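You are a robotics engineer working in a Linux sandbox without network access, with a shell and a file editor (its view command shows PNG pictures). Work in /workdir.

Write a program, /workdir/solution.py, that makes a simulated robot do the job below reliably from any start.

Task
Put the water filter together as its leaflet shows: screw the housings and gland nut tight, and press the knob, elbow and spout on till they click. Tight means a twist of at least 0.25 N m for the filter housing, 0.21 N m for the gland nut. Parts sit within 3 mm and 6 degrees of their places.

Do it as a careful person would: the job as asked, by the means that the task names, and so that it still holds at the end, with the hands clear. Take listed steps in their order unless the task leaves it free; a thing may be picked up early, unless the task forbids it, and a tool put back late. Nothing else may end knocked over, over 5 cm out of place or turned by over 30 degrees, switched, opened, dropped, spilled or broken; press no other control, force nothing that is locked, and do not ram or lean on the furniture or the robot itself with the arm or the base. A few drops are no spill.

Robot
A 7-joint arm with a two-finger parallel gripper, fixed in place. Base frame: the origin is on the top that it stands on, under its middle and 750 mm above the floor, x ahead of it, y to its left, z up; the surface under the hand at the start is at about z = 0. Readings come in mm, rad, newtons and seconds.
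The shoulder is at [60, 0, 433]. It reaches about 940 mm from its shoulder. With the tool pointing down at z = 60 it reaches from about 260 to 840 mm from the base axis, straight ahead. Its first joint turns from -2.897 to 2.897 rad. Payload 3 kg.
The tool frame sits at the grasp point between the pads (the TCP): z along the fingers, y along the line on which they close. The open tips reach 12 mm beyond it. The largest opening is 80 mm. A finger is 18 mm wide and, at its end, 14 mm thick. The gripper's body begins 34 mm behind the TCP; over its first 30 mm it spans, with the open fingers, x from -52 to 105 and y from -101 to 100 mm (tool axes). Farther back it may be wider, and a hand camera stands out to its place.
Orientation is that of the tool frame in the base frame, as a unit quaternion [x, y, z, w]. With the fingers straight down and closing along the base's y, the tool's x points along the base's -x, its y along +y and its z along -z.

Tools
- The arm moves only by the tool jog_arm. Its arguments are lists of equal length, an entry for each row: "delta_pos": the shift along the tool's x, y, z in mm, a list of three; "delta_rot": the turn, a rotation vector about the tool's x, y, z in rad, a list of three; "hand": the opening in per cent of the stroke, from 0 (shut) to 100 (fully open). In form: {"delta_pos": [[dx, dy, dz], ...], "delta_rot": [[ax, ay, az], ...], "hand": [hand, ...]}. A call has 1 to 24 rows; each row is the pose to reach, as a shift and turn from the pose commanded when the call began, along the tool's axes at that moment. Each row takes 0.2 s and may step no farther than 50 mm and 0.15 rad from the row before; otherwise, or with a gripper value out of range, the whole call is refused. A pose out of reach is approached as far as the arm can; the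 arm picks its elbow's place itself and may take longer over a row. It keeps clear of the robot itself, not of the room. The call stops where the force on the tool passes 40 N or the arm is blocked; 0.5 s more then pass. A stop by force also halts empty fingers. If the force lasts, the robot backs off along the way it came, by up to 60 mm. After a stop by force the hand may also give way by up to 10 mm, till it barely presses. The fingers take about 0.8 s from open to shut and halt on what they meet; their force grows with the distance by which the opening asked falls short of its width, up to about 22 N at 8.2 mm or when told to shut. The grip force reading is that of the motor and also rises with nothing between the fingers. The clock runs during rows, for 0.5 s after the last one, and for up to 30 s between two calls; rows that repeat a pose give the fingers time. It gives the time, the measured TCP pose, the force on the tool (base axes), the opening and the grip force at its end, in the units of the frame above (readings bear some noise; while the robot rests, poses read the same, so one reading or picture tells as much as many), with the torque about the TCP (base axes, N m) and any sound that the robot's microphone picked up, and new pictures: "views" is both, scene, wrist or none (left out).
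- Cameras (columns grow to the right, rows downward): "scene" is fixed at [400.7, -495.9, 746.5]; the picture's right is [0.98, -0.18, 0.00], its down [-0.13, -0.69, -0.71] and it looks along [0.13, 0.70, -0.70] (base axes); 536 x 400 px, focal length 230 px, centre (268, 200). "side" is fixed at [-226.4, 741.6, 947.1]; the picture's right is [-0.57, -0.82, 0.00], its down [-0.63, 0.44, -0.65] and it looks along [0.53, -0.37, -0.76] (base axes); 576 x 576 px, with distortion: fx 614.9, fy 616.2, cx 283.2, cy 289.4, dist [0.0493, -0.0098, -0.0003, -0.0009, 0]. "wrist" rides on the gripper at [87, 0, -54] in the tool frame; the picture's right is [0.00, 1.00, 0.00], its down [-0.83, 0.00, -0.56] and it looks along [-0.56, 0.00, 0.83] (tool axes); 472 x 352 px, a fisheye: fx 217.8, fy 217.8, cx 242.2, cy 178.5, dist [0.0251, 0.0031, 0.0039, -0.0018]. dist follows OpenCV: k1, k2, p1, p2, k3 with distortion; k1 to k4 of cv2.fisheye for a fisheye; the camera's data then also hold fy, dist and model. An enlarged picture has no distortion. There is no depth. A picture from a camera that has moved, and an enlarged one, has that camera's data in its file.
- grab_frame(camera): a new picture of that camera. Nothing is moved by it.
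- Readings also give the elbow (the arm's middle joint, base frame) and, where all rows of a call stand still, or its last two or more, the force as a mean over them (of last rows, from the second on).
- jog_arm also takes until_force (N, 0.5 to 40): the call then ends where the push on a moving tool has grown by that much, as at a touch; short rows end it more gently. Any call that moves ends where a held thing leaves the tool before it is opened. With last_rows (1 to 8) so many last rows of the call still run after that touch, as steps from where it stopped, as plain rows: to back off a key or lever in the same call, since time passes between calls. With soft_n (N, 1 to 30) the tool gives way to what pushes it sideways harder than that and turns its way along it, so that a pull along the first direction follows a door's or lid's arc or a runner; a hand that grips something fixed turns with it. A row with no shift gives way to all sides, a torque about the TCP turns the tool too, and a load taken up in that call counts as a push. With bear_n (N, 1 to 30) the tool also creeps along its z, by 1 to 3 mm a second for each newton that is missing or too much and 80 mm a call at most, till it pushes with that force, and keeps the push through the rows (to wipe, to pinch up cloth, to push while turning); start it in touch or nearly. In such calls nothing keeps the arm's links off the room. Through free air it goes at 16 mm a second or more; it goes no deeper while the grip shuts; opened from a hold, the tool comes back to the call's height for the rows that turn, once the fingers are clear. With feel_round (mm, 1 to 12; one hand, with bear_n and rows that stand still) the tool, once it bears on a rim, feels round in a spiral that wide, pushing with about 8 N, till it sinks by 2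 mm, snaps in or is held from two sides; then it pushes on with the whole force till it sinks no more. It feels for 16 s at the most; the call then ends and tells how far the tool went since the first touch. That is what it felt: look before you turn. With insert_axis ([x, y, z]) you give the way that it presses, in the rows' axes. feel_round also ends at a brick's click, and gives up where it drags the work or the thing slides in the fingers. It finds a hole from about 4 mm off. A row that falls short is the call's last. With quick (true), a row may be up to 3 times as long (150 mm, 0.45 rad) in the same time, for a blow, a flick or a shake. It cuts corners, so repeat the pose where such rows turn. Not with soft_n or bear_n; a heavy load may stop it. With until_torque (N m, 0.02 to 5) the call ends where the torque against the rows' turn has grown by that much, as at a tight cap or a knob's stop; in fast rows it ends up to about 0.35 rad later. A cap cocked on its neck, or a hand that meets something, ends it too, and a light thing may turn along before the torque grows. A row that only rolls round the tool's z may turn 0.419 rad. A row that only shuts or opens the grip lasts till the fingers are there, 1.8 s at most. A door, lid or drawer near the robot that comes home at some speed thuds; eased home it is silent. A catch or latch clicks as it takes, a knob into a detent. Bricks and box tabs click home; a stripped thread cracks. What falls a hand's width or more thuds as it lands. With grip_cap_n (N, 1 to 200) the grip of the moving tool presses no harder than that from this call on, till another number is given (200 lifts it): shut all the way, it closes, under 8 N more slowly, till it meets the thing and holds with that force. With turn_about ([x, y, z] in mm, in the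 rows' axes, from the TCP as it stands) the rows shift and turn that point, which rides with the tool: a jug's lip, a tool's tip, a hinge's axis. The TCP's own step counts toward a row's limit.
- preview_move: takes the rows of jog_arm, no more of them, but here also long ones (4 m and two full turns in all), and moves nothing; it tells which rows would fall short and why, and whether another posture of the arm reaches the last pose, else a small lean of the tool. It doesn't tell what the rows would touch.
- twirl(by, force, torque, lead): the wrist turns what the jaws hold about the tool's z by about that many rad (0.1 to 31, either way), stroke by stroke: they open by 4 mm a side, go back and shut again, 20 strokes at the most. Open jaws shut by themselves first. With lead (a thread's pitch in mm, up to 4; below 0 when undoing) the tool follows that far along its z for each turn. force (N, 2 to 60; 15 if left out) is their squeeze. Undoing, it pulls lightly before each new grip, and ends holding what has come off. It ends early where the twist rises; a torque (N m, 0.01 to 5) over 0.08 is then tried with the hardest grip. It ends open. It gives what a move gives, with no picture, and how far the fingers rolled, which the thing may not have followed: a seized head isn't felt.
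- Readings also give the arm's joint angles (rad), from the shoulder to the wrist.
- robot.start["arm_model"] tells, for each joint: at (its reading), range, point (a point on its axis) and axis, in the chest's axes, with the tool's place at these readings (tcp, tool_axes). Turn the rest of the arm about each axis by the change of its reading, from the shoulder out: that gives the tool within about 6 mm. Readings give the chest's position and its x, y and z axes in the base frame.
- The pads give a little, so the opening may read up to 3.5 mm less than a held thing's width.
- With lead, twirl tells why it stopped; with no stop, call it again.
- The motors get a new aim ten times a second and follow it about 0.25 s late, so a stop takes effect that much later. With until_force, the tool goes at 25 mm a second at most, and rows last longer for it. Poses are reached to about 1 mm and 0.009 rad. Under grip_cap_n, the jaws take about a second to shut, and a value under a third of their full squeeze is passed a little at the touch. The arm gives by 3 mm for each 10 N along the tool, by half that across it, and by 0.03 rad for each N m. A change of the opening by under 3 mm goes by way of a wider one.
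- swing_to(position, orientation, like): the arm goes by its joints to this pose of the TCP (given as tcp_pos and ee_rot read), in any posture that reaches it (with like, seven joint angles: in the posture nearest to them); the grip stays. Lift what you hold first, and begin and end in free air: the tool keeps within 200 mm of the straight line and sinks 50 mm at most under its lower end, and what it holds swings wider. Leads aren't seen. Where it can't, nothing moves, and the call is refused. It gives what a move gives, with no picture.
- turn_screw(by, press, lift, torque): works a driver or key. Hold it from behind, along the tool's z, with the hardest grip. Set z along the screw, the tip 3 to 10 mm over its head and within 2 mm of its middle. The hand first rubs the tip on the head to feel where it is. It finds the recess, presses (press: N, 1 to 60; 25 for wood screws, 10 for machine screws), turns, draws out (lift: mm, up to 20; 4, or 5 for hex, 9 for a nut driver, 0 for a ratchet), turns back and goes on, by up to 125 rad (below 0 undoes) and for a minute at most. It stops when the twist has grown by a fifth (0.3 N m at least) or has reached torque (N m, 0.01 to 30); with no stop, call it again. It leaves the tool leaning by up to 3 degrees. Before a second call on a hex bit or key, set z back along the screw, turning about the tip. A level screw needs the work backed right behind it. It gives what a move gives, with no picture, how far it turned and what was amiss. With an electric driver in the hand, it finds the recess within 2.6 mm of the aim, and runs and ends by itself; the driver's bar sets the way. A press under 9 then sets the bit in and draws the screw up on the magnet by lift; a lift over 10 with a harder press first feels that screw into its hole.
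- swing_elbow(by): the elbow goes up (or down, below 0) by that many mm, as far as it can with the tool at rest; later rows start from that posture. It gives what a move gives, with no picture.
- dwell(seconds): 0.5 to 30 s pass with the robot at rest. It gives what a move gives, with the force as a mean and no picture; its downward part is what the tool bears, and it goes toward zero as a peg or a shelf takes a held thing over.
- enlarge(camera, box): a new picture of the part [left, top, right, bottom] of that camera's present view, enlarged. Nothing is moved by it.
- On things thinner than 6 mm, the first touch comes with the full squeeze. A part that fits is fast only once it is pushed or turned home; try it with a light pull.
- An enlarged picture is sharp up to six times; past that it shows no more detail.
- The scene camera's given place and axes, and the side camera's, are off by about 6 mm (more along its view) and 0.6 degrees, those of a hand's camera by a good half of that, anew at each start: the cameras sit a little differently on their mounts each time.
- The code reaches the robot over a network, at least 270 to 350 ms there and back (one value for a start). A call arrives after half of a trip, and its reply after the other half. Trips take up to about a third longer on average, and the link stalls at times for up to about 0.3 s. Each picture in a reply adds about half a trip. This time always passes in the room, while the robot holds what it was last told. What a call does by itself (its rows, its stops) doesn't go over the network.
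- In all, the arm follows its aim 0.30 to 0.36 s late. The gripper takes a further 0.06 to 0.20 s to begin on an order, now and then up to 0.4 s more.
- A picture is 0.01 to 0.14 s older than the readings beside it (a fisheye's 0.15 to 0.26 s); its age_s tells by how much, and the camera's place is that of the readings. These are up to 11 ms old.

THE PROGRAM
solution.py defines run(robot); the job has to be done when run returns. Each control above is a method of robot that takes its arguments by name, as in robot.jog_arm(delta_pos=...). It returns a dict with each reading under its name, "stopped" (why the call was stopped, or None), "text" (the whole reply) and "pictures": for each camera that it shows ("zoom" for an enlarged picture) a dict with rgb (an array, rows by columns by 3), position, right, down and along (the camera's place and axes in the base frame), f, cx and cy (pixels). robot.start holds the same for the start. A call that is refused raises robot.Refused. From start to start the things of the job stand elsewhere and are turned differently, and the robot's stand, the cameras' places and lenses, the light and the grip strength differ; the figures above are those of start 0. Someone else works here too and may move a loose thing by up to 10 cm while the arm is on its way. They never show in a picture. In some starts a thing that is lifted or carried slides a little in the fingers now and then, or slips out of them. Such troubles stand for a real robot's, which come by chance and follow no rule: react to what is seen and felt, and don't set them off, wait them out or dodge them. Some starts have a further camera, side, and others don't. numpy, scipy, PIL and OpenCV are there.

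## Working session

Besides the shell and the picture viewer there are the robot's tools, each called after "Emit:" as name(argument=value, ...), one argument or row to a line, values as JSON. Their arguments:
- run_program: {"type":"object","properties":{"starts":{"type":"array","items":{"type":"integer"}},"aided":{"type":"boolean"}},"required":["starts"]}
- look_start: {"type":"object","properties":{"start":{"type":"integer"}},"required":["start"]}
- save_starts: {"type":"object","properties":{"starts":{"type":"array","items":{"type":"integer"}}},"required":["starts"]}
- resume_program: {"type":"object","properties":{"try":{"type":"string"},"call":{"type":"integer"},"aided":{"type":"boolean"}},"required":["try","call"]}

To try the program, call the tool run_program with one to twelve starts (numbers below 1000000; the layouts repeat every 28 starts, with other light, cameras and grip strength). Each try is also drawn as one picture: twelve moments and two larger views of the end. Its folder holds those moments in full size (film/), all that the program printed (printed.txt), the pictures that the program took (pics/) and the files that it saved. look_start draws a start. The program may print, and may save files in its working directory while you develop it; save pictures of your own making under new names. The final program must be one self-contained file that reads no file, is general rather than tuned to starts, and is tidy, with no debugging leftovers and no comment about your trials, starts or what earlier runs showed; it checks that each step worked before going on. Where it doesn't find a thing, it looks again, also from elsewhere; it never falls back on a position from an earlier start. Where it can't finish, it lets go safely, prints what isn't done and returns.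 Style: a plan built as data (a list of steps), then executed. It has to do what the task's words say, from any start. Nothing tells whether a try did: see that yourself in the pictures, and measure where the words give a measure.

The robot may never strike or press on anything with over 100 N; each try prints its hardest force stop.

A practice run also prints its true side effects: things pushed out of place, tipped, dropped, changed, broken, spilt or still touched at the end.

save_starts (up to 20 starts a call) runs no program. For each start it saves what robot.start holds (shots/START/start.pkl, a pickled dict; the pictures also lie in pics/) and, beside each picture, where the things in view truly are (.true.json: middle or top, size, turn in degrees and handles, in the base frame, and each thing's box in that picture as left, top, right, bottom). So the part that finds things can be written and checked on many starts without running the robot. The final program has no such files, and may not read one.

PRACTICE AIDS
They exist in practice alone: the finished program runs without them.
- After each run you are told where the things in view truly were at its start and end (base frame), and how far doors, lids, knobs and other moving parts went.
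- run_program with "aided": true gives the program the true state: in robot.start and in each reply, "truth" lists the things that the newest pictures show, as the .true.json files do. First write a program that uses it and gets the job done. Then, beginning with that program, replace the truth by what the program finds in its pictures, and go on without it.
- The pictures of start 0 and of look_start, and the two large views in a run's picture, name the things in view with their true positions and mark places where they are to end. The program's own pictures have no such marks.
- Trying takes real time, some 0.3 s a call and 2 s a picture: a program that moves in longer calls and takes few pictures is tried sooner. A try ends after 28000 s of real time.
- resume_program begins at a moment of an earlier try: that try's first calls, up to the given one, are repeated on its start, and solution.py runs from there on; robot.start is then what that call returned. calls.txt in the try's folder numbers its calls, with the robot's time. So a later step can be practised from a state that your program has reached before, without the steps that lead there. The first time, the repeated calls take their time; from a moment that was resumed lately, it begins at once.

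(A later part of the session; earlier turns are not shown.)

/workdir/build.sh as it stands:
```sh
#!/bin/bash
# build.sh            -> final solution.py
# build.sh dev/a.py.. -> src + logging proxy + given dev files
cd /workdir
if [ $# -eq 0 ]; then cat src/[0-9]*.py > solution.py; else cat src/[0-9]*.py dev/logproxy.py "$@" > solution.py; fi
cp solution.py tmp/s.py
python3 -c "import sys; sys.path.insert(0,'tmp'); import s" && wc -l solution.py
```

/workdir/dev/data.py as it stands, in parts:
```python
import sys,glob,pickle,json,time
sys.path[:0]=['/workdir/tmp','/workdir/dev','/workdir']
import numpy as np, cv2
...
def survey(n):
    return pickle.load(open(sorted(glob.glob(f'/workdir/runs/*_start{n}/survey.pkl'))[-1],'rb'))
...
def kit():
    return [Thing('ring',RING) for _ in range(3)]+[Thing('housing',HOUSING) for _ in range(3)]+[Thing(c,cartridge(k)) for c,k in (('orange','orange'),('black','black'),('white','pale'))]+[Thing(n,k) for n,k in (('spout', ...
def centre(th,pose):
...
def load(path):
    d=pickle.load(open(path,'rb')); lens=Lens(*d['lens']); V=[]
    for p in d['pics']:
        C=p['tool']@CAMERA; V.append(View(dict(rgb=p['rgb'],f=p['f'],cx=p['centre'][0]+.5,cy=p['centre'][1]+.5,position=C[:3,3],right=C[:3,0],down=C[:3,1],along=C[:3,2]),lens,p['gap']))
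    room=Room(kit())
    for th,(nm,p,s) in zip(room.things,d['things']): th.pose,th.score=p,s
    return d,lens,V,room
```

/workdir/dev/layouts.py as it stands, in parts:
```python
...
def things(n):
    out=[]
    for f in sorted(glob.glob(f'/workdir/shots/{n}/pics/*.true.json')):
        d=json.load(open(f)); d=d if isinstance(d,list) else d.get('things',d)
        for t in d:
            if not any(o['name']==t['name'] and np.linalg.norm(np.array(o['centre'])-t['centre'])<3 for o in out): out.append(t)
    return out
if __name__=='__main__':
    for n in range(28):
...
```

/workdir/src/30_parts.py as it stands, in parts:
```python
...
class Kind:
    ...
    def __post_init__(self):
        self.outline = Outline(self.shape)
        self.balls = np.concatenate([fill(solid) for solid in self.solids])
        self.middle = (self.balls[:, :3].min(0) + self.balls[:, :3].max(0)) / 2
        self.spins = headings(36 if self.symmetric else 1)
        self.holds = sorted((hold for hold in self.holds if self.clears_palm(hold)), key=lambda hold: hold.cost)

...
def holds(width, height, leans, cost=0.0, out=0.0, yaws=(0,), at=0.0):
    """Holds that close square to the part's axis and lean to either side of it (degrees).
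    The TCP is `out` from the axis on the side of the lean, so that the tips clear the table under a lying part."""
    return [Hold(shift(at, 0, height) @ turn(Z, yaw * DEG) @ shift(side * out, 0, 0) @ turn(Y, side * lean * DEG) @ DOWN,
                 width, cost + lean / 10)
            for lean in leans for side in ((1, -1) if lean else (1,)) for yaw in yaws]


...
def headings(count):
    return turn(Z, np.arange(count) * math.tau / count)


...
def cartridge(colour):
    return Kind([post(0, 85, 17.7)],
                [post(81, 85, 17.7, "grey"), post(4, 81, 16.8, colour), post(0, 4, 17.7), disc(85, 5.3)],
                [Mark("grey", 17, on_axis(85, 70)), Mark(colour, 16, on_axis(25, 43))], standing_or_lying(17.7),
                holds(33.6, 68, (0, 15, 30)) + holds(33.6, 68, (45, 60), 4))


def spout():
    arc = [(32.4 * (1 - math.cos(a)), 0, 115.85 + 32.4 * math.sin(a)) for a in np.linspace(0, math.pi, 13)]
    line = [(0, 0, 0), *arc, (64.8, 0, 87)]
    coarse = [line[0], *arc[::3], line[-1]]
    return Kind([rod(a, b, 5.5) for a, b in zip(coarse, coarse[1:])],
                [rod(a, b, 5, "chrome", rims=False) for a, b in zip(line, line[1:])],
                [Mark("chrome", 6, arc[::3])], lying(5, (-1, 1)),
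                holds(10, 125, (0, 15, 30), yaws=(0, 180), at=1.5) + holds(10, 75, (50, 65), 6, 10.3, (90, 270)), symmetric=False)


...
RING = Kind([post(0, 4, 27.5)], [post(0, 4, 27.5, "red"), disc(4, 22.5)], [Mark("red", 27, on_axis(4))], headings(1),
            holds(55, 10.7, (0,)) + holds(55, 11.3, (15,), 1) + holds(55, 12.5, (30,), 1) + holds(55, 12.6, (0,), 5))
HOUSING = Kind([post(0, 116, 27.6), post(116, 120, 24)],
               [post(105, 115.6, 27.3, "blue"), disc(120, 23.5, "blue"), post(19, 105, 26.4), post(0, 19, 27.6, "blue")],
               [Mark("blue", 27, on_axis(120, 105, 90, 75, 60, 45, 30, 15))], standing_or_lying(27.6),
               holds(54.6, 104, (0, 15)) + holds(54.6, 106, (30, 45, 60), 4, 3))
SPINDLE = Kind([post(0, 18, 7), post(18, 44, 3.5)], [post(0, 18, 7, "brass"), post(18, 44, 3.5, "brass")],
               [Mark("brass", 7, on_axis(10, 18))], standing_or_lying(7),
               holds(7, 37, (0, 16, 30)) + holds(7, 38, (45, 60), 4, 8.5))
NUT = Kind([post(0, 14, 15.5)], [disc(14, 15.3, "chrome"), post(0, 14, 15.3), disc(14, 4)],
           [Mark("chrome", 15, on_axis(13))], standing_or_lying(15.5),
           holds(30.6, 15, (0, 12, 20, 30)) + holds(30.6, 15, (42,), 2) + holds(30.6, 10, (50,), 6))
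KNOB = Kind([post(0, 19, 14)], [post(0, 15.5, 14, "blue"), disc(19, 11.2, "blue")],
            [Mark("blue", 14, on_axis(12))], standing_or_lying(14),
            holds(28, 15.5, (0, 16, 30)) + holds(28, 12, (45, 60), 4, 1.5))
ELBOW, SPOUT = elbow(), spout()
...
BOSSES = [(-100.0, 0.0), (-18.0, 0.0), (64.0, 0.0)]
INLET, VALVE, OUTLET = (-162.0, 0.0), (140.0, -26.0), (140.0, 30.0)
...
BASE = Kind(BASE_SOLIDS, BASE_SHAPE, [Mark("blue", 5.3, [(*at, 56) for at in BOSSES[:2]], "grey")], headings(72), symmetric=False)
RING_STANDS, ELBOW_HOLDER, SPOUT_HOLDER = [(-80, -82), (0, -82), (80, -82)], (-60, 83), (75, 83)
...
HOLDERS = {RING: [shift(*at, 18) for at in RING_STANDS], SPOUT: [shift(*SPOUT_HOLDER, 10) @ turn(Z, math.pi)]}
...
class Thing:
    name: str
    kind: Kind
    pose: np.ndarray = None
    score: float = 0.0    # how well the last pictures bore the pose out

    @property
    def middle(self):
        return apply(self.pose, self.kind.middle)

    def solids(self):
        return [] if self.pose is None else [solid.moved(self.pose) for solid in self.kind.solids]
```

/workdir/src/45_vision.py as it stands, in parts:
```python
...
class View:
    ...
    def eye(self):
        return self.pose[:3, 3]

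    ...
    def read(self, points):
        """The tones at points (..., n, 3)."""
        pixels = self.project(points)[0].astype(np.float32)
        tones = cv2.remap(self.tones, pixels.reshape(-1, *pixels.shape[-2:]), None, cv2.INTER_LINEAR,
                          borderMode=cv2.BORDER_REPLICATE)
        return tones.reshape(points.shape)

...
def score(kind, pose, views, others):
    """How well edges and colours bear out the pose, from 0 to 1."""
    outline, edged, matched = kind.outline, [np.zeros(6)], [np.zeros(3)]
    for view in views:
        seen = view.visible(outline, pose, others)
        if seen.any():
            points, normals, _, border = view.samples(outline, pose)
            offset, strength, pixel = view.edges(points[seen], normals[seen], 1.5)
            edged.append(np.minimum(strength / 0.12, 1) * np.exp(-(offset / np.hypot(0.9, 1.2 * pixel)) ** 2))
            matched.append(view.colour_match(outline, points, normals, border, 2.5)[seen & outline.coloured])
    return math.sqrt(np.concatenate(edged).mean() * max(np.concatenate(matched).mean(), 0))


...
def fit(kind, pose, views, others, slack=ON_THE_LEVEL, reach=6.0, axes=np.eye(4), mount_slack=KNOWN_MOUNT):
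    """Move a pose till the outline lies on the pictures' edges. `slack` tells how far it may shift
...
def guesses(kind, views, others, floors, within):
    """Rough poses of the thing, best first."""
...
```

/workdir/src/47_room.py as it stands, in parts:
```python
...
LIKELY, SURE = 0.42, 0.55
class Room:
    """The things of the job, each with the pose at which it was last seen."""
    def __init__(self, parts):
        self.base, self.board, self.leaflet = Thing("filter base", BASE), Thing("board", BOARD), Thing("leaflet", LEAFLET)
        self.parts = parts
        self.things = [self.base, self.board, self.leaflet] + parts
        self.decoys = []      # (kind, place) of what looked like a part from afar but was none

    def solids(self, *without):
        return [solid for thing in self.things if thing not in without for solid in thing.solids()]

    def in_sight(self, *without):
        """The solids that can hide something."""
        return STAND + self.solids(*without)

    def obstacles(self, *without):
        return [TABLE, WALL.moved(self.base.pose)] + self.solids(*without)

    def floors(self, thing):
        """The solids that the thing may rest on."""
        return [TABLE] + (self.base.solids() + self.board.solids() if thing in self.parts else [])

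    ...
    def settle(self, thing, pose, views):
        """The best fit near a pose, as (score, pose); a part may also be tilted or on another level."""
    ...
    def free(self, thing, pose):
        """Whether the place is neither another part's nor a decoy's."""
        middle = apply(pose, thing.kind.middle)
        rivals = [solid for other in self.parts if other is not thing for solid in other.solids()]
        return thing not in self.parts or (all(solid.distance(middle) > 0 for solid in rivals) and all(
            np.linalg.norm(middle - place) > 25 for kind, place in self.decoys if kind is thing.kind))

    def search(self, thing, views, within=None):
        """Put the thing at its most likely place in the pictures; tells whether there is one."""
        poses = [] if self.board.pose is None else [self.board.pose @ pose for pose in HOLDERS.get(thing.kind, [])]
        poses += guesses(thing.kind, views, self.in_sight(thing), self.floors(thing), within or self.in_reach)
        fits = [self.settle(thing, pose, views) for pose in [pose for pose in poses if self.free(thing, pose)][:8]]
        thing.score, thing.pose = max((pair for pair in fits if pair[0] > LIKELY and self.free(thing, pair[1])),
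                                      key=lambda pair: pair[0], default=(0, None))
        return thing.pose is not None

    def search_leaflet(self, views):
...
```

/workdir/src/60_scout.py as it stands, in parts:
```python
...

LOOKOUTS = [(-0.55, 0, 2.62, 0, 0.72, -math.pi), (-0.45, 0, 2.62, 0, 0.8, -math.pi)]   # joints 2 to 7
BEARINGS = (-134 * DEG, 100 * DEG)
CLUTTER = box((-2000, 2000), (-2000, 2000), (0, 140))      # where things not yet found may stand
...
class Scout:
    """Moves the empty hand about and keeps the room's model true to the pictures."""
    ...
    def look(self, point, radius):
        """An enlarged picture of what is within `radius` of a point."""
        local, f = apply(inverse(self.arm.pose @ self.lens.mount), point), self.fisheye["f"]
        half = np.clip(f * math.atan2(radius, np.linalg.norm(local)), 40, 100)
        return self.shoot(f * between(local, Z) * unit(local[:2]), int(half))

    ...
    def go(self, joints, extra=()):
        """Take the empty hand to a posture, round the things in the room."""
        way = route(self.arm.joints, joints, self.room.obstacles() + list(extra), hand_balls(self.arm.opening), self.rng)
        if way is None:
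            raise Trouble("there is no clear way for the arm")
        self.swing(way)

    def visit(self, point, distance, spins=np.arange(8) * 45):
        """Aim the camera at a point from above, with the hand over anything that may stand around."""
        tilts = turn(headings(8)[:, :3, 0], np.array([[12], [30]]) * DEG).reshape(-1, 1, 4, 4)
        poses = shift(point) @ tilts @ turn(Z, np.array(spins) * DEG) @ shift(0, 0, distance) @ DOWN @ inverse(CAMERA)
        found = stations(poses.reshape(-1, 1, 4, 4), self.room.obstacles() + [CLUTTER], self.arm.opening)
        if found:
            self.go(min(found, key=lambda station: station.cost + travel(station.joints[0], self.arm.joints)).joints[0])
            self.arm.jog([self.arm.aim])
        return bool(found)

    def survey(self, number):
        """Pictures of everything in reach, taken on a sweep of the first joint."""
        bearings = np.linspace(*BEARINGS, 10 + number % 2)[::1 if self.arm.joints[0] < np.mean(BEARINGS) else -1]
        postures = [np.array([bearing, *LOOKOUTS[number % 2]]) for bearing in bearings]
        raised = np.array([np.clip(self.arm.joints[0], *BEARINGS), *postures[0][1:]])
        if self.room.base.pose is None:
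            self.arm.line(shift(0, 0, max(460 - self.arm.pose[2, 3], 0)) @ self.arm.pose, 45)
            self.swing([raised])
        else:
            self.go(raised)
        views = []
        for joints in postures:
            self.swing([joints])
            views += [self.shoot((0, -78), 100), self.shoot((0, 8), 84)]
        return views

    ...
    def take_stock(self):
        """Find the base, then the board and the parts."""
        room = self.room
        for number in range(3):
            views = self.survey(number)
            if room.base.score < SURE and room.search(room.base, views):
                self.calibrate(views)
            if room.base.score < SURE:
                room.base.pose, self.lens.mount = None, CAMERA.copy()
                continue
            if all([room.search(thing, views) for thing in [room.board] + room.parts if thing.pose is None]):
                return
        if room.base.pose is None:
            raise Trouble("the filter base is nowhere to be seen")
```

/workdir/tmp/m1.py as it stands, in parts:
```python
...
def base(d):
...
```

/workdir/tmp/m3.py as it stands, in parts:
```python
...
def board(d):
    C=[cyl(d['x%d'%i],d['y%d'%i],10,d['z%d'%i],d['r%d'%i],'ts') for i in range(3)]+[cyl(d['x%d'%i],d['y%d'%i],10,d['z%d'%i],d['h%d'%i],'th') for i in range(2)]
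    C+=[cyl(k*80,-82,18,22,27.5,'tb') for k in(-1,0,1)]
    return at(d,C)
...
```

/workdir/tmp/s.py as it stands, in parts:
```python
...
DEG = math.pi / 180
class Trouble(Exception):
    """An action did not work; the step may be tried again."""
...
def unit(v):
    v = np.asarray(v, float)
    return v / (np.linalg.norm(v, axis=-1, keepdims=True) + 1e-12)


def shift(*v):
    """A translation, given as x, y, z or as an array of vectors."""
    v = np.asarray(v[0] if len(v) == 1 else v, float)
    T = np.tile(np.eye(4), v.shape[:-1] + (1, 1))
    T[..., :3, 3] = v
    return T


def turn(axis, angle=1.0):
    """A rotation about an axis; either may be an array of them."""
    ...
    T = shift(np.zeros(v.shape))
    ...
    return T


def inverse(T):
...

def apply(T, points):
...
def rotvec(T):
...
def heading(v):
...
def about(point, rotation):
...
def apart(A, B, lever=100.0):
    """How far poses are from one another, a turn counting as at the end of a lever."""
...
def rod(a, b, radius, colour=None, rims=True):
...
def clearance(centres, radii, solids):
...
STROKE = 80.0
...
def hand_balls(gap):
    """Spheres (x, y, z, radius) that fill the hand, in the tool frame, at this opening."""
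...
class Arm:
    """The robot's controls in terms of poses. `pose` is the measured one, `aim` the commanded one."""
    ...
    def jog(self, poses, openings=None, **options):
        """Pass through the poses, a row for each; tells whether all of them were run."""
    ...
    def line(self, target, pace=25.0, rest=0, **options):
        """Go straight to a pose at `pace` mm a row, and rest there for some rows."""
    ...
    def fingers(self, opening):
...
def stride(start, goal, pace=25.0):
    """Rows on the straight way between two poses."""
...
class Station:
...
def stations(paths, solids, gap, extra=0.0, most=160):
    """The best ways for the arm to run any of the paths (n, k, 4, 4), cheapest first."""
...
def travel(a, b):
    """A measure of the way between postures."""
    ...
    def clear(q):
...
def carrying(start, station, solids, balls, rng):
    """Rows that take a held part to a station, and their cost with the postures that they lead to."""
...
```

```bash
cd /workdir && python3 - <<'EOF'
p='src/30_parts.py'; s=open(p).read()
s=s.replace('''[rod(a, b, 5, "chrome", rims=False) for a, b in zip(line, line[1:])]''','''[rod(a, b, 5, "chrome" if min(a[2], b[2]) > 120 else None, False) for a, b in zip(line, line[1:])]''')
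s=s.replace('''        self.middle = (self.balls[:, :3].min(0) + self.balls[:, :3].max(0)) / 2
''','''        centres, radii = self.balls[:, :3], self.balls[:, 3:]
        self.middle = ((centres - radii).min(0) + (centres + radii).max(0)) / 2
''')
s=s.replace("    score: float = 0.0    # how well the last pictures bore the pose out\n","    score: float = 0.0    # how well the last pictures bore the pose out\n    on: \"Thing\" = None    # what it has been put on, and moves with\n")
open(p,'w').write(s)

p='src/45_vision.py'; s=open(p).read()
s=s.replace("outline, edged, matched = kind.outline, [np.zeros(6)], [np.zeros(3)]","outline = kind.outline\n    edged, matched = [np.zeros(len(outline.points) // 16 + 3)], [np.zeros(outline.coloured.sum() // 20 + 2)]")
open(p,'w').write(s)

p='src/47_room.py'; s=open(p).read()
s=s.replace('''        poses = [] if self.board.pose is None else [self.board.pose @ pose for pose in HOLDERS.get(thing.kind, [])]
        poses += guesses(thing.kind, views, self.in_sight(thing), self.floors(thing), within or self.in_reach)
        fits = [self.settle(thing, pose, views) for pose in [pose for pose in poses if self.free(thing, pose)][:8]]
        thing.score, thing.pose = max((pair for pair in fits if pair[0] > LIKELY and self.free(thing, pair[1])),
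                                      key=lambda pair: pair[0], default=(0, None))
        return thing.pose is not None
''','''        def best(poses):
            fits = [self.settle(thing, pose, views) for pose in [pose for pose in poses if self.free(thing, pose)][:8]]
            return max((pair for pair in fits if pair[0] > LIKELY and self.free(thing, pair[1])),
                       key=lambda pair: pair[0], default=None)

        holders = [] if self.board.pose is None else [self.board.pose @ pose for pose in HOLDERS.get(thing.kind, [])]
        found = best(holders) or best([thing.pose] * (thing.pose is not None) + guesses(
            thing.kind, views, self.in_sight(thing), self.floors(thing), within or self.in_reach))
        thing.score = found[0] if found else 0.0
        if found:
            self.move(thing, found[1])
        return bool(found)
''')
s=s.replace('''    def solids(self, *without):''','''    def move(self, thing, pose):
        for part in self.parts:
            if part.on is thing:
                part.pose = pose @ inverse(thing.pose) @ part.pose
        thing.pose = pose

    def solids(self, *without):''')
s=s.replace("        self.decoys = [] ","        self.spots = []       # places on the table at which parts have stood\n        self.decoys = [] ")
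open(p,'w').write(s)

p='src/60_scout.py'; s=open(p).read()
s=s.replace("LOOKOUTS = [(-0.55, 0, 2.62, 0, 0.72, -math.pi), (-0.45, 0, 2.62, 0, 0.8, -math.pi)]   # joints 2 to 7",
 "LOOKOUTS = [(-0.55, 0, elbow, 0, wrist, -math.pi) for elbow, wrist in ((2.585, 0.68), (2.55, 0.62), (2.62, 0.75))]")
s=s.replace("LOOKOUTS[number % 2]","LOOKOUTS[number % 3]")
s=s.replace("            self.go(min(found, key=lambda station: station.cost + travel(station.joints[0], self.arm.joints)).joints[0])","            self.go(min(found, key=lambda station: station.cost + travel(station.joints[0], self.arm.joints)).joints[0], [CLUTTER])")
s=s.replace("            self.go(raised)","            self.go(raised, [CLUTTER])")
i=s.index("            if all([room.search")
s=s[:i]+'''            if all([room.search(thing, views) for thing in [room.board] + room.parts if thing.pose is None]):
                break
        if room.base.pose is None:
            raise Trouble("the filter base is nowhere to be seen")
        room.spots = [part.middle * (1, 1, 0) for part in room.parts if part.pose is not None and abs(part.pose[2, 3]) < 3]

    def confirm(self, thing, views):
        """Set a thing's pose right from close pictures; tells whether the last of them shows it there."""
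        pose = self.room.settle(thing, thing.pose, views)[1]
        thing.score = score(thing.kind, pose, views[-1:], self.room.in_sight(thing))
        if thing.score > LIKELY:
            self.room.move(thing, pose)
        return thing.score > LIKELY

    def look_around(self, thing):
        """Search for a thing near its last place, from two sides."""
        place, views, start = thing.middle * (1, 1, 0), [], heading(self.arm.pose[:3, 1]) / DEG
        for spins in (np.arange(-45, 46, 45), np.arange(90, 271, 45)):
            if self.visit(place, 360, start + spins):
                views.append(self.look(place, 200))
        return self.room.search(thing, views, lambda point: np.linalg.norm((point - place)[:2]) < 230)

    def find(self, thing):
        """Make sure of a thing whose place is in doubt: look around where it was, then everywhere."""
        for number in range(1, 5):
            if thing.score > SURE or (thing.pose is not None and self.look_around(thing)):
                return
            if thing.pose is not None and number > 1:
                self.room.decoys.append((thing.kind, thing.middle))
            if not self.room.search(thing, self.survey(number)):
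                thing.pose = None if thing in self.room.parts else thing.pose
        raise Trouble(f"the {thing.name} is nowhere to be seen")
'''
open(p,'w').write(s)
EOF
cat > src/70_grips.py <<'EOF'


# ---------------------------------------------------------------- choosing grips

ROOM_TO_OPEN = 13.0       # by how much the fingers open wider than the part
LIFT = 75.0


@dataclass
class Seat:
    """Where a part goes on the base or the board. Heights are counted from its final place there."""
    on: str
    pose: np.ndarray
    entry: float          # the height at which it may first touch
    let_go: float = 0.0   # the height at which the fingers leave it


@dataclass
class Goal:
    """The poses that would do for a part in the hand, what each costs later on, and the seat that they are for."""
    poses: np.ndarray
    seat: Seat
    extra: np.ndarray = 0.0

    @property
    def rise(self):
        return max(self.seat.entry - self.seat.let_go + 14, 60)


@dataclass
class Choice:
    cost: float
    hold: Hold
    pose: np.ndarray      # the part's pose, spun about its axis to suit the hold
    station: Station


def up(height, pose):
    return shift(np.multiply.outer(height, Z)) @ pose


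def ways_out(tools, rise):
    """For tool poses (n, 4, 4): paths upward, square to the line on which the fingers close."""
    closing = tools[:, :3, 1]
    return shift(unit(Z - closing[:, 2:] * closing)[:, None] * np.linspace(0, rise, 4)[:, None]) @ tools[:, None]


def workable(tools, rise, solids, width, extra=0.0):
    """The stations for those tool poses that point down and close nearly level."""
    slope = np.abs(tools[:, 2, 1])
    extra = extra + np.where((slope < 0.6) & (tools[:, 2, 2] < -0.35), 15 * slope, np.inf)
    return stations(ways_out(tools, rise), solids, width + ROOM_TO_OPEN, extra)


def choose(part, goal, solids, joints):
    """The best way to take the part up with a hold that also suits the goal; None if there is none."""
    best, poses = None, part.pose @ part.kind.spins
    for hold in part.kind.holds:
        if best and best.cost < hold.cost + 9:
            break
        picks = workable(poses @ hold.tool, LIFT, solids, hold.width)
        places = picks and workable(goal.poses @ hold.tool, goal.rise, solids, hold.width, goal.extra)
        if places:
            above, there = (np.array([station.joints[-1] for station in some]) for some in (picks, places))
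            onward = (np.array([station.cost for station in places]) + travel(above[:, None], there)).min(-1)
            costs = hold.cost + np.array([station.cost for station in picks]) + onward + 0.4 * travel(above, joints)
            if not best or costs.min() < best.cost:
                station = picks[costs.argmin()]
                best = Choice(costs.min(), hold, poses[station.index], station)
    return best


def onward_costs(part, rests, goal, solids):
    """For each pose at which the part could be set down: what it costs to take it from there to the goal."""
    costs = np.full(len(rests), np.inf)
    for hold in part.kind.holds:
        if costs.min() < hold.cost + 6:
            break
        places = workable(goal.poses @ hold.tool, goal.rise, solids, hold.width)
        for station in places and workable(rests @ hold.tool, LIFT, solids, hold.width):
            costs[station.index] = min(costs[station.index], hold.cost + station.cost + places[0].cost)
    return costs


def choose_strokes(thread, pose, solids, joints):
    """The hold, the station and the angle of the strokes that turn a part best; None if there are none."""
    best = (np.inf, None)
    for span in thread.spans:
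        for hold in thread.holds:
            if best[0] > hold.cost + 9 / span + 2:
                tools = pose @ headings(72)[:, None] @ turn(Z, np.linspace(0, span, 7)) @ hold.tool
                paths = np.concatenate([tools, ways_out(tools[:, -1], LIFT)[:, 1:]], 1)
                for station in stations(paths, solids, hold.width + 9, most=40):
                    cost = hold.cost + 9 / span + station.cost + 0.4 * travel(station.joints[-1], joints)
                    best = min(best, (cost, (hold, station, span)), key=lambda pair: pair[0])
    return best[1]
EOF
cat > src/80_fitter.py <<'EOF'


# ---------------------------------------------------------------- handling the parts

IN_THE_FINGERS = (2, 0.7, 2, 0.006, 0.12, 0.006)      # how a part may sit askew, in the tool's axes
BARELY_MOVED = (2, 2, 1e-3, 1e-5, 1e-5, 0.01)
STANDS = {ELBOW: Seat("board", shift(*ELBOW_HOLDER, 10), 16), SPOUT: Seat("board", shift(*SPOUT_HOLDER, 10), 34)}
ON_THE_TABLE = Seat("", np.eye(4), 0)


@dataclass
class Thread:
    """A screw joint, and the holds and stroke angles with which it can be turned."""
    length: float
    pitch: float
    tight: float          # N m
    holds: list
    spans: tuple


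class Fitter:
    """Takes parts up and puts them on. `grip` is the tool's pose in the frame of the part that it holds."""

    def __init__(self, robot, parts):
        self.arm, self.room = Arm(robot), Room(parts)
        self.scout = Scout(self.arm, self.room)
        self.held = self.grip = self.width = None

    def goal(self, part, seat):
        carrier = getattr(self.room, seat.on)
        return Goal(up(seat.let_go, carrier.pose @ seat.pose @ part.kind.spins), seat)

    def resting_places(self, part):
        """Where the part can be stood upright, to be gripped anew."""
        if part.kind in STANDS and self.room.board.pose is not None:
            seat = STANDS[part.kind]
            return Goal(self.room.board.pose @ seat.pose @ headings(24), seat)
        spots = shift(self.room.spots + [part.middle * (1, 1, 0)])
        gaps_around = clearance(apply(spots, part.kind.balls[:, :3]), part.kind.balls[:, 3], self.room.in_sight(part))
        return Goal((spots[gaps_around > min(15, gaps_around.max() - 1), None] @ headings(12)).reshape(-1, 4, 4), ON_THE_TABLE)

    def prepare(self, part, seat):
        """How to take the part up, and where to: its seat, or first a place where it can be gripped anew."""
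        goal, solids = self.goal(part, seat), self.room.obstacles(part)
        choice = choose(part, goal, solids, self.arm.joints)
        if not choice:
            rest = self.resting_places(part)
            goal = replace(rest, extra=onward_costs(part, rest.poses, goal, solids))
            choice = choose(part, goal, solids, self.arm.joints)
        if not choice:
            part.score = 0.0
            raise Trouble(f"the hand cannot get at the {part.name}")
        return choice, goal

    def take(self, part, seat):
        """Find the part, grip it and lift it; returns the goal that the grip was chosen for."""
        arm, scout = self.arm, self.scout
        for _ in range(6):
            scout.find(part)
            choice, goal = self.prepare(part, seat)
            part.pose, part.on, hold = choice.pose, None, choice.hold
            arm.fingers(hold.width + ROOM_TO_OPEN)
            scout.go(choice.station.joints[-1])
            arm.jog([arm.aim])
            views = [scout.look(part.middle, 100)]
            if not scout.confirm(part, views) or apart(part.pose @ hold.tool, choice.station.poses[0], 40) > 5:
                continue
            way = ways_out(part.pose @ hold.tool[None], LIFT)[0]
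            if arm.line(way[-1]) and arm.line(way[0], 5, until_force=5):
                views.append(scout.look(part.middle, 25 + np.linalg.norm(part.kind.middle)))
                if scout.confirm(part, views) and apart(part.pose @ hold.tool, way[0], 20) < 3 and self.close_on(part, hold):
                    self.move(stride(arm.aim, way[1], 6) + stride(way[1], way[-1], 15))
                    return goal
            arm.fingers(hold.width + ROOM_TO_OPEN)
            arm.line(way[-1], 12)
        raise Trouble(f"the {part.name} could not be gripped")

    def close_on(self, part, hold):
        """Shut the fingers, which centre the part between them; tells whether they hold it."""
        self.arm.fingers(0)
        if not -4.5 < self.arm.gap - hold.width < 2:
            return False
        off = inverse(self.arm.pose) @ part.pose @ hold.tool
        self.grip = hold.tool @ inverse(shift(off[:3, 3] * (1, 0, 1)) @ turn(Y, rotvec(off)[1]))
        self.held, self.width = part, hold.width
        return True

    def move(self, rows, **options):
        """Jog with a part in the fingers; tells whether all rows were run."""
        arm, part = self.arm, self.held
        done = arm.jog(rows, **options)
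        part.pose = arm.pose @ inverse(self.grip)
        if "left the tool" in arm.stopped or arm.gap < self.width - 5:
            part.pose, part.score, self.held = up(-part.pose[2, 3], part.pose), 0.0, None
            raise Trouble(f"the {part.name} slipped out of the fingers")
        return done

    def carry(self, goal):
        """Bring the held part over one of the goal's poses, and return that pose."""
        arm, part = self.arm, self.held
        solids = self.room.obstacles(part)
        balls = np.concatenate([hand_balls(self.width), np.column_stack(
            [apply(inverse(self.grip), part.kind.balls[:, :3]), part.kind.balls[:, 3]])])
        places = workable(goal.poses @ self.grip, goal.rise, solids, self.width, goal.extra)
        best = (np.inf, None, None)
        for tried, station in enumerate(sorted(places, key=lambda s: s.cost + 1.5 * travel(s.joints[-1], arm.joints))[:24:2]):
            rows, cost = carrying(arm.joints, station, solids, balls, self.scout.rng)
            best = min(best, (cost, rows, station), key=lambda option: option[0])
            if best[0] < station.cost + 4 + 2 * tried:
                break
        _, rows, station = best
        if station is None or not self.move(rows):
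            raise Trouble(f"the {part.name} could not be carried to its place")
        return goal.poses[station.index]

    def sight(self, pose, seat):
        """From just above, see where the seat is and how the part sits in the fingers; returns the part's goal."""
        arm, room, part = self.arm, self.room, self.held
        hover = up(seat.entry - seat.let_go + 12, pose @ self.grip)
        self.move(stride(arm.aim, hover, 12) + [hover])
        view = self.scout.look(part.pose[:3, 3], 150)
        seen = fit(part.kind, part.pose, [view], room.in_sight(part), IN_THE_FINGERS, axes=arm.pose)
        seen = fit(part.kind, seen, [view], room.in_sight(part), IN_THE_FINGERS, 2, arm.pose)
        if score(part.kind, seen, [view], room.in_sight(part)) > score(part.kind, part.pose, [view], room.in_sight(part)):
            part.pose, self.grip = seen, inverse(seen) @ arm.pose
        if seat.on:
            carrier = getattr(room, seat.on)
            before = carrier.pose
            room.move(carrier, fit(carrier.kind, before, [view], room.in_sight(carrier), BARELY_MOVED, 4))
            pose = carrier.pose @ inverse(before) @ pose
        return pose

    def lower(self, pose, seat):
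        """Lower the held part to a pose, feeling for the way in if it lands on a rim; tells whether it is there."""
        arm, tool = self.arm, pose @ self.grip
        self.move(stride(arm.aim, up(seat.entry - seat.let_go + 7, tool), 4))
        self.move(stride(arm.aim, up(-1 if seat.let_go else -2, tool), 2.5), until_force=4)
        for _ in range(2):
            if arm.pose[2, 3] - tool[2, 3] > 2:
                self.move([arm.aim], bear_n=8, feel_round=4, insert_axis=(-Z @ arm.aim[:3, :3]).tolist())
        return arm.pose[2, 3] - tool[2, 3] <= 2

    def click(self):
        """Press the held part down till it clicks; tells whether it has."""
        for force in (6, 10, 16):
            self.move([self.arm.aim])
            if not self.clicked():
                self.move(stride(self.arm.aim, up(-2 - force / 3, self.arm.aim), 1), until_force=force)
        return self.clicked()

    def clicked(self):
        latch = [sound for sound in self.arm.sounds if any(word in sound for word in ("snap", "click", "pop"))]
        return bool(latch) and "pop" not in latch[-1].split()[-1]

    def let_go(self, rise):
        self.arm.fingers(self.width + ROOM_TO_OPEN)
        self.held = None
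        self.arm.line(up(rise, self.arm.aim), 12, rest=1)

    def set_down(self, goal, clicks=False):
        """Carry the held part to the goal, put it on and let go."""
        part, seat = self.held, goal.seat
        pose = self.carry(goal)
        for _ in range(3):
            pose = self.sight(pose, seat)
            self.arm.sounds.clear()
            if (self.lower(pose, seat) or self.clicked()) and (not clicks or self.click()):
                self.let_go(goal.rise)
                part.pose, part.score, part.on = pose, 1.0, getattr(self.room, seat.on, None)
                return
            self.move(stride(self.arm.aim, up(seat.entry + 6 - self.arm.aim[2, 3] + (pose @ self.grip)[2, 3], self.arm.aim), 4))
        raise Trouble(f"the {part.name} would not go on")

    def check(self, part, seat, height):
        """Look whether the part sits on its seat, at that height."""
        room = self.room
        view = self.scout.look(part.middle, 150)
        room.move(room.base, fit(BASE, room.base.pose, [view], room.in_sight(room.base), BARELY_MOVED, 4))
        part.pose = place = up(height, room.base.pose @ seat.pose)
        if not self.scout.confirm(part, [view]) or np.linalg.norm(part.middle - apply(place, part.kind.middle)) > 3:
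            part.on = None
            raise Trouble(f"the {part.name} does not sit as it should")
        part.pose = place

    def put_on(self, part, seat, thread=None, clicks=False):
        """Put a part on its seat; one that screws on is left at the start of its thread."""
        for _ in range(3):
            goal = self.take(part, seat)
            self.set_down(goal, clicks and goal.seat is seat)
            if goal.seat is seat:
                return self.check(part, seat, thread.length if thread else 0)
        raise Trouble(f"no grip on the {part.name} suits its seat")

    def screw_on(self, part, seat, thread):
        """Put a part on its thread unless it is there, and turn it clockwise, stroke by stroke, till it is tight."""
        arm, room = self.arm, self.room
        if part.on is not room.base:
            self.put_on(part, seat, thread)
        pose = room.base.pose @ seat.pose
        strokes = choose_strokes(thread, pose, room.obstacles(part), arm.joints)
        if not strokes:
            raise Trouble(f"there is no room to turn the {part.name}")
        hold, station, span = strokes
        opening, start, twists, turned = hold.width + 9, station.poses[6], [], 0.0
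        height = part.pose[2, 3] - pose[2, 3]
        arm.fingers(opening)
        self.scout.go(station.joints[-1])
        if not arm.line(up(height, start), 5, until_force=5):
            raise Trouble(f"the fingers met something beside the {part.name}")
        while not is_tight(twists, thread):
            if turned > math.tau * (thread.length / thread.pitch + 1.5):
                raise Trouble(f"the {part.name} does not get tight")
            begin = up(max(height - turned * thread.pitch / math.tau, 0), start)
            rows = [arm.aim] + stride(arm.aim, begin) + [begin] * 3
            arm.jog(rows, [opening] * (len(rows) - 1) + [0])
            turned += self.stroke(begin, pose[:3, 3], span, thread, twists)
        arm.fingers(opening)
        arm.line(up(LIFT, arm.aim), 12, rest=1)
        self.check(part, seat, 0)

    def stroke(self, begin, axis, span, thread, twists):
        """Turn on from a pose; where the twist rises, in small steps with a reading after each. Returns the angle."""
        arm, angle, wary = self.arm, 0.0, 2 * (max(twists[-2:], default=0) > 0.15)
        while angle < span - 0.02 and not is_tight(twists, thread):
            end = min(angle + 0.05, span) if wary else span
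            angles = np.linspace(angle, end, math.ceil((end - angle) / 0.075) + 1)[1:]
            rows = up(-0.6 - angles * thread.pitch / math.tau, about(axis, turn(Z, -angles)) @ begin)
            if wary:
                arm.jog([rows[-1]] * 2)
            done = wary or arm.jog(rows, until_torque=thread.tight + 0.1)
            if not done and "torque" not in arm.stopped:
                return angle + 0.1
            angle = end if done else max(-rotvec(arm.aim @ inverse(begin))[2], angle)
            twists.append(arm.moment[2])
            wary = 3 if not done or twists[-1] > 0.15 else max(wary - 1, 0)
        return angle


def is_tight(twists, thread):
    """Whether the twist is well over the mark, or has stayed over it while the fingers slip."""
    firm = len(twists) >= 2 and min(twists[-2:]) > 1.8 * thread.tight
    return firm or (len(twists) >= 12 and np.median(twists[-12:]) > 1.1 * thread.tight)
EOF
cat > src/90_plan.py <<'EOF'


# ---------------------------------------------------------------- the plan

@dataclass
class Step:
    text: str
    action: object
    part: str
    kind: Kind
    seat: Seat
    options: dict = field(default_factory=dict)


def on_base(at, foot, entry, let_go=0.0, facing=0.0):
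    """A seat on the base, from the heights of the part's foot: at the end, at the first touch, and when it is let go."""
    return Seat("base", shift(*at, foot) @ turn(Z, facing * DEG), entry - foot, max(let_go - foot, 0))


HOUSING_THREAD = Thread(9.5, 3.0, 0.25, holds(54.6, 104, (0,)), (3.0, 1.6, 0.8))
NUT_THREAD = Thread(4.4, 1.45, 0.21, holds(30.6, 12, (0, 12, 20, 28, 36)), (1.0, 0.7, 0.45, 0.25))
CARTRIDGES = [("white", "pale"), ("black", "black"), ("orange", "orange")]      # from the inlet end

PLAN = (
    [Step("lay it over its boss", Fitter.put_on, f"seal ring {k + 1}", RING, on_base(at, 32, 64, 36))
     for k, at in enumerate(BOSSES)]
    + [Step("stand it on its pin", Fitter.put_on, f"{name} cartridge", cartridge(colour), on_base(at, 48.5, 64))
       for (name, colour), at in zip(CARTRIDGES, BOSSES)]
    + [Step("screw it tight", Fitter.screw_on, f"filter housing {k + 1}", HOUSING, on_base(at, 35.8, 133.5, 45.3),
            {"thread": HOUSING_THREAD}) for k, at in enumerate(BOSSES)]
    + [Step("stand it in the valve", Fitter.put_on, "valve spindle", SPINDLE, on_base(VALVE, 32, 50.5)),
       Step("screw it tight", Fitter.screw_on, "gland nut", NUT, on_base(VALVE, 39, 76, 43.4), {"thread": NUT_THREAD}),
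       Step("press it on", Fitter.put_on, "valve knob", KNOB, on_base(VALVE, 64, 76), {"clicks": True}),
       Step("press it in", Fitter.put_on, "inlet elbow", ELBOW, on_base(INLET, 31.5, 48, facing=180), {"clicks": True}),
       Step("press it in", Fitter.put_on, "swivel spout", SPOUT, on_base(OUTLET, 32, 50.5, facing=-90), {"clicks": True})])
TRIES = 4


def free_the_hand(fitter):
    """Set down what is held, and lift the hand clear."""
    arm = fitter.arm
    try:
        if fitter.held:
            fitter.set_down(fitter.resting_places(fitter.held))
    except Trouble:
        if fitter.held:
            fitter.held.score = 0.0
            arm.line(up(-fitter.held.pose[2, 3], arm.aim), 4, until_force=4)
            fitter.let_go(LIFT)
    if arm.gap < STROKE - 2:
        arm.fingers(arm.gap + ROOM_TO_OPEN)
    arm.line(up(max(190 - arm.aim[2, 3], 0), arm.aim), 12)


def carry_out(fitter, step, part):
    for tries_left in reversed(range(TRIES)):
        try:
            return step.action(fitter, part, step.seat, **step.options)
        except (Trouble, fitter.arm.robot.Refused) as trouble:
            print(f"{step.part}: {trouble}")
            free_the_hand(fitter)
            if not tries_left:
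                raise


def run(robot):
    parts = [Thing(step.part, step.kind) for step in PLAN]
    fitter, done = Fitter(robot, parts), 0
    try:
        fitter.scout.take_stock()
        for step, part in zip(PLAN, parts):
            carry_out(fitter, step, part)
            done += 1
        free_the_hand(fitter)
    except (Trouble, robot.Refused) as trouble:
        print(f"Stopped: {trouble}")
    for step in PLAN[done:]:
        print(f"Not done: {step.part}, {step.text}")
EOF
./build.sh && cat > tmp/t7.py <<'EOF'
# offline feasibility: plan every step on true poses
import sys; sys.path.insert(0,'/workdir/dev')
from data import *
BASES={0:(265,260,-90),1:(290,215,0),3:(410,-215,180),8:(265,110,-90),12:(265,360,-90),24:(265,-40,-90),11:(266,-110,-135),16:(441,67,-135)}
for n in (2,7,10,13,15,20,21,27): BASES[n]=(230,-145,-135)
for n in (4,5,6,18,22,25): BASES[n]=(301,-74,-135)
for n in (9,14,17,19): BASES[n]=(265,60,-90)
def room_of(n):
    parts=[Thing(s.part,s.kind) for s in PLAN]
    f=Fitter.__new__(Fitter); f.room=room=Room(parts); f.arm=type('A',(),{})(); f.arm.joints=np.array([0,*LOOKOUTS[0]])
    fs=sorted(glob.glob(f'/workdir/runs/*_start{n}/room.pkl')); seen=None
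    if fs: seen={nm:p for nm,p,_ in pickle.load(open(fs[-1],'rb'))['things']}
    elif n<12: seen=dict(pickle.load(open(f'/workdir/tmp/room{n}.pkl','rb'))[1])
    T=things(n); b=[t for t in T if 'base' in t['name']]
    x,y,a=BASES.get(n) or (*b[0]['centre'][:2],b[0]['yaw']); room.base.pose=shift(x,y,0)@turn(Z,a*DEG)
    R=[t for t in T if 'ring' in t['name']]; c=np.mean([t['centre'] for t in R],0); room.board.pose=shift(c[0],c[1],0)@turn(Z,R[0]['yaw']*DEG)@shift(0,82,0)
    l=[t for t in T if 'leaf' in t['name']]; room.leaflet.pose=shift(*l[0]['centre'][:2],0)@turn(Z,l[0]['yaw']*DEG) if l else room.base.pose@shift(0,280,0)
    for p in parts:
        t=[t for t in T if p.name.rstrip(' 123') in t['name']][0]; T.remove(t); c=np.array(t['centre'])
        if 'spout' in p.name: p.pose=room.board.pose@HOLDERS[SPOUT][0]; continue
        key=p.name.split()[-1]
        if t['tilt'] and seen and seen.get(key) is not None and np.linalg.norm(apply(seen[key],p.kind.middle)-c)<8: p.pose=seen[key]; continue
        Rm=turn(Z,t['yaw']*DEG)@turn(X,90*DEG if t['tilt']>60 else 0); p.pose=shift(c)@Rm@shift(-p.kind.middle)
        if t['tilt'] and t['tilt']!=90: p.pose=up(3,p.pose)
    room.spots=[p.middle*(1,1,0) for p in parts if abs(p.pose[2,3])<3]
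    return f,parts
def lean(h): return round(math.degrees(math.asin(np.linalg.norm(h.tool[:2,2]))))
if __name__=='__main__':
  for n in map(int,sys.argv[1:]):
    f,parts=room_of(n); line=f'{n}: '; t0=time.time()
    for step,p in zip(PLAN,parts):
        line+=p.name.replace(' cartridge','').rstrip(' 123').split()[-1][:3]
        for _ in range(2):
            try: ch,goal=f.prepare(p,step.seat)
            except Trouble: line+=' FAIL'; break
            line+=f' {ch.cost:.0f}'+(f'/{lean(ch.hold)}' if lean(ch.hold) else '')
            pl=workable(goal.poses@ch.hold.tool,goal.rise,f.room.obstacles(p),ch.hold.width,goal.extra)[0]; f.arm.joints=pl.joints[-1]; p.pose=goal.poses[pl.index]
            if goal.seat is step.seat: break
            line+='>'
        p.pose=f.room.base.pose@step.seat.pose
        if 'thread' in step.options:
            s=choose_strokes(step.options['thread'],p.pose,f.room.obstacles(p),f.arm.joints); line+=f' [{s[2]}/{lean(s[0])} {s[1].cost:.0f}]' if s else ' [FAIL]'
        line+=' '
    print(line,f'{time.time()-t0:.0f}s',flush=True)
EOF
export OMP_NUM_THREADS=1 OPENBLAS_NUM_THREADS=1; python3 tmp/t7.py 0 1 2 3 > tmp/o1 2>&1 & python3 tmp/t7.py 4 6 12 16 > tmp/o2 2>&1; wait; cat tmp/o1 tmp/o2
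```

```text
1584 solution.py
0: rin 6 rin 7 rin 6 whi 3 bla 10/15 ora 6 hou 4 [3.0/0 1] hou 4 [3.0/0 3] hou 7/15 [1.6/0 3] spi 8 nut FAIL [0.45/36 9] kno 17/30 elb FAIL spo 10  6s
1: rin 10 rin 6 rin 6 whi 6 bla 4 ora 3 hou 7/15 [1.6/0 5] hou 5/15 [1.6/0 3] hou 6 [3.0/0 3] spi 5 nut 10/12 [1.0/28 3] kno 8 elb FAIL spo 6  5s
2: rin 6 rin 6 rin 6 whi 6 bla 7 ora 6 hou 8/15 [1.6/0 5] hou 8/15 [1.6/0 6] hou 6/15 [1.6/0 5] spi 8 nut 9 [1.0/36 6] kno 8 elb FAIL spo 8  6s
3: rin 11/15 rin 15/30 rin 14/30 whi 2 bla 3 ora 3 hou 2 [3.0/0 1] hou 2 [3.0/0 2] hou 5 [3.0/0 3] spi 7 nut 9/12 [1.0/12 7] kno 8 elb FAIL spo 7  6s
4: rin 7 rin 6 rin 6 whi 6 bla 6 ora 6 hou 9 [0.8/0 4] hou 7/15 [1.6/0 4] hou 8/15 [1.6/0 5] spi 9 nut 13/30 [0.25/36 8] kno 10 elb FAIL spo 10  6s
6: rin 7 rin 6 rin 6 whi 6 bla 5 ora 6 hou 6 [0.8/0 4] hou 8/15 [1.6/0 4] hou 8/15 [1.6/0 5] spi 9 nut 17/42 [0.25/36 7] kno 11/16 elb 33/45> 14/25 spo 9  7s
12: rin 8 rin 8 rin 8 whi 2 bla 2 ora 5 hou 6/15 [3.0/0 1] hou 4 [3.0/0 2] hou 3 [3.0/0 3] spi 9 nut 9 [0.45/36 8] kno 9 elb FAIL spo 7  5s
16: rin 7 rin 13/30 rin 12/30 whi 3 bla 2 ora 3 hou 2 [3.0/0 1] hou 3 [3.0/0 2] hou 9/15 [3.0/0 4] spi 6 nut 7 [1.0/20 5] kno FAIL elb FAIL spo 8  5s
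```

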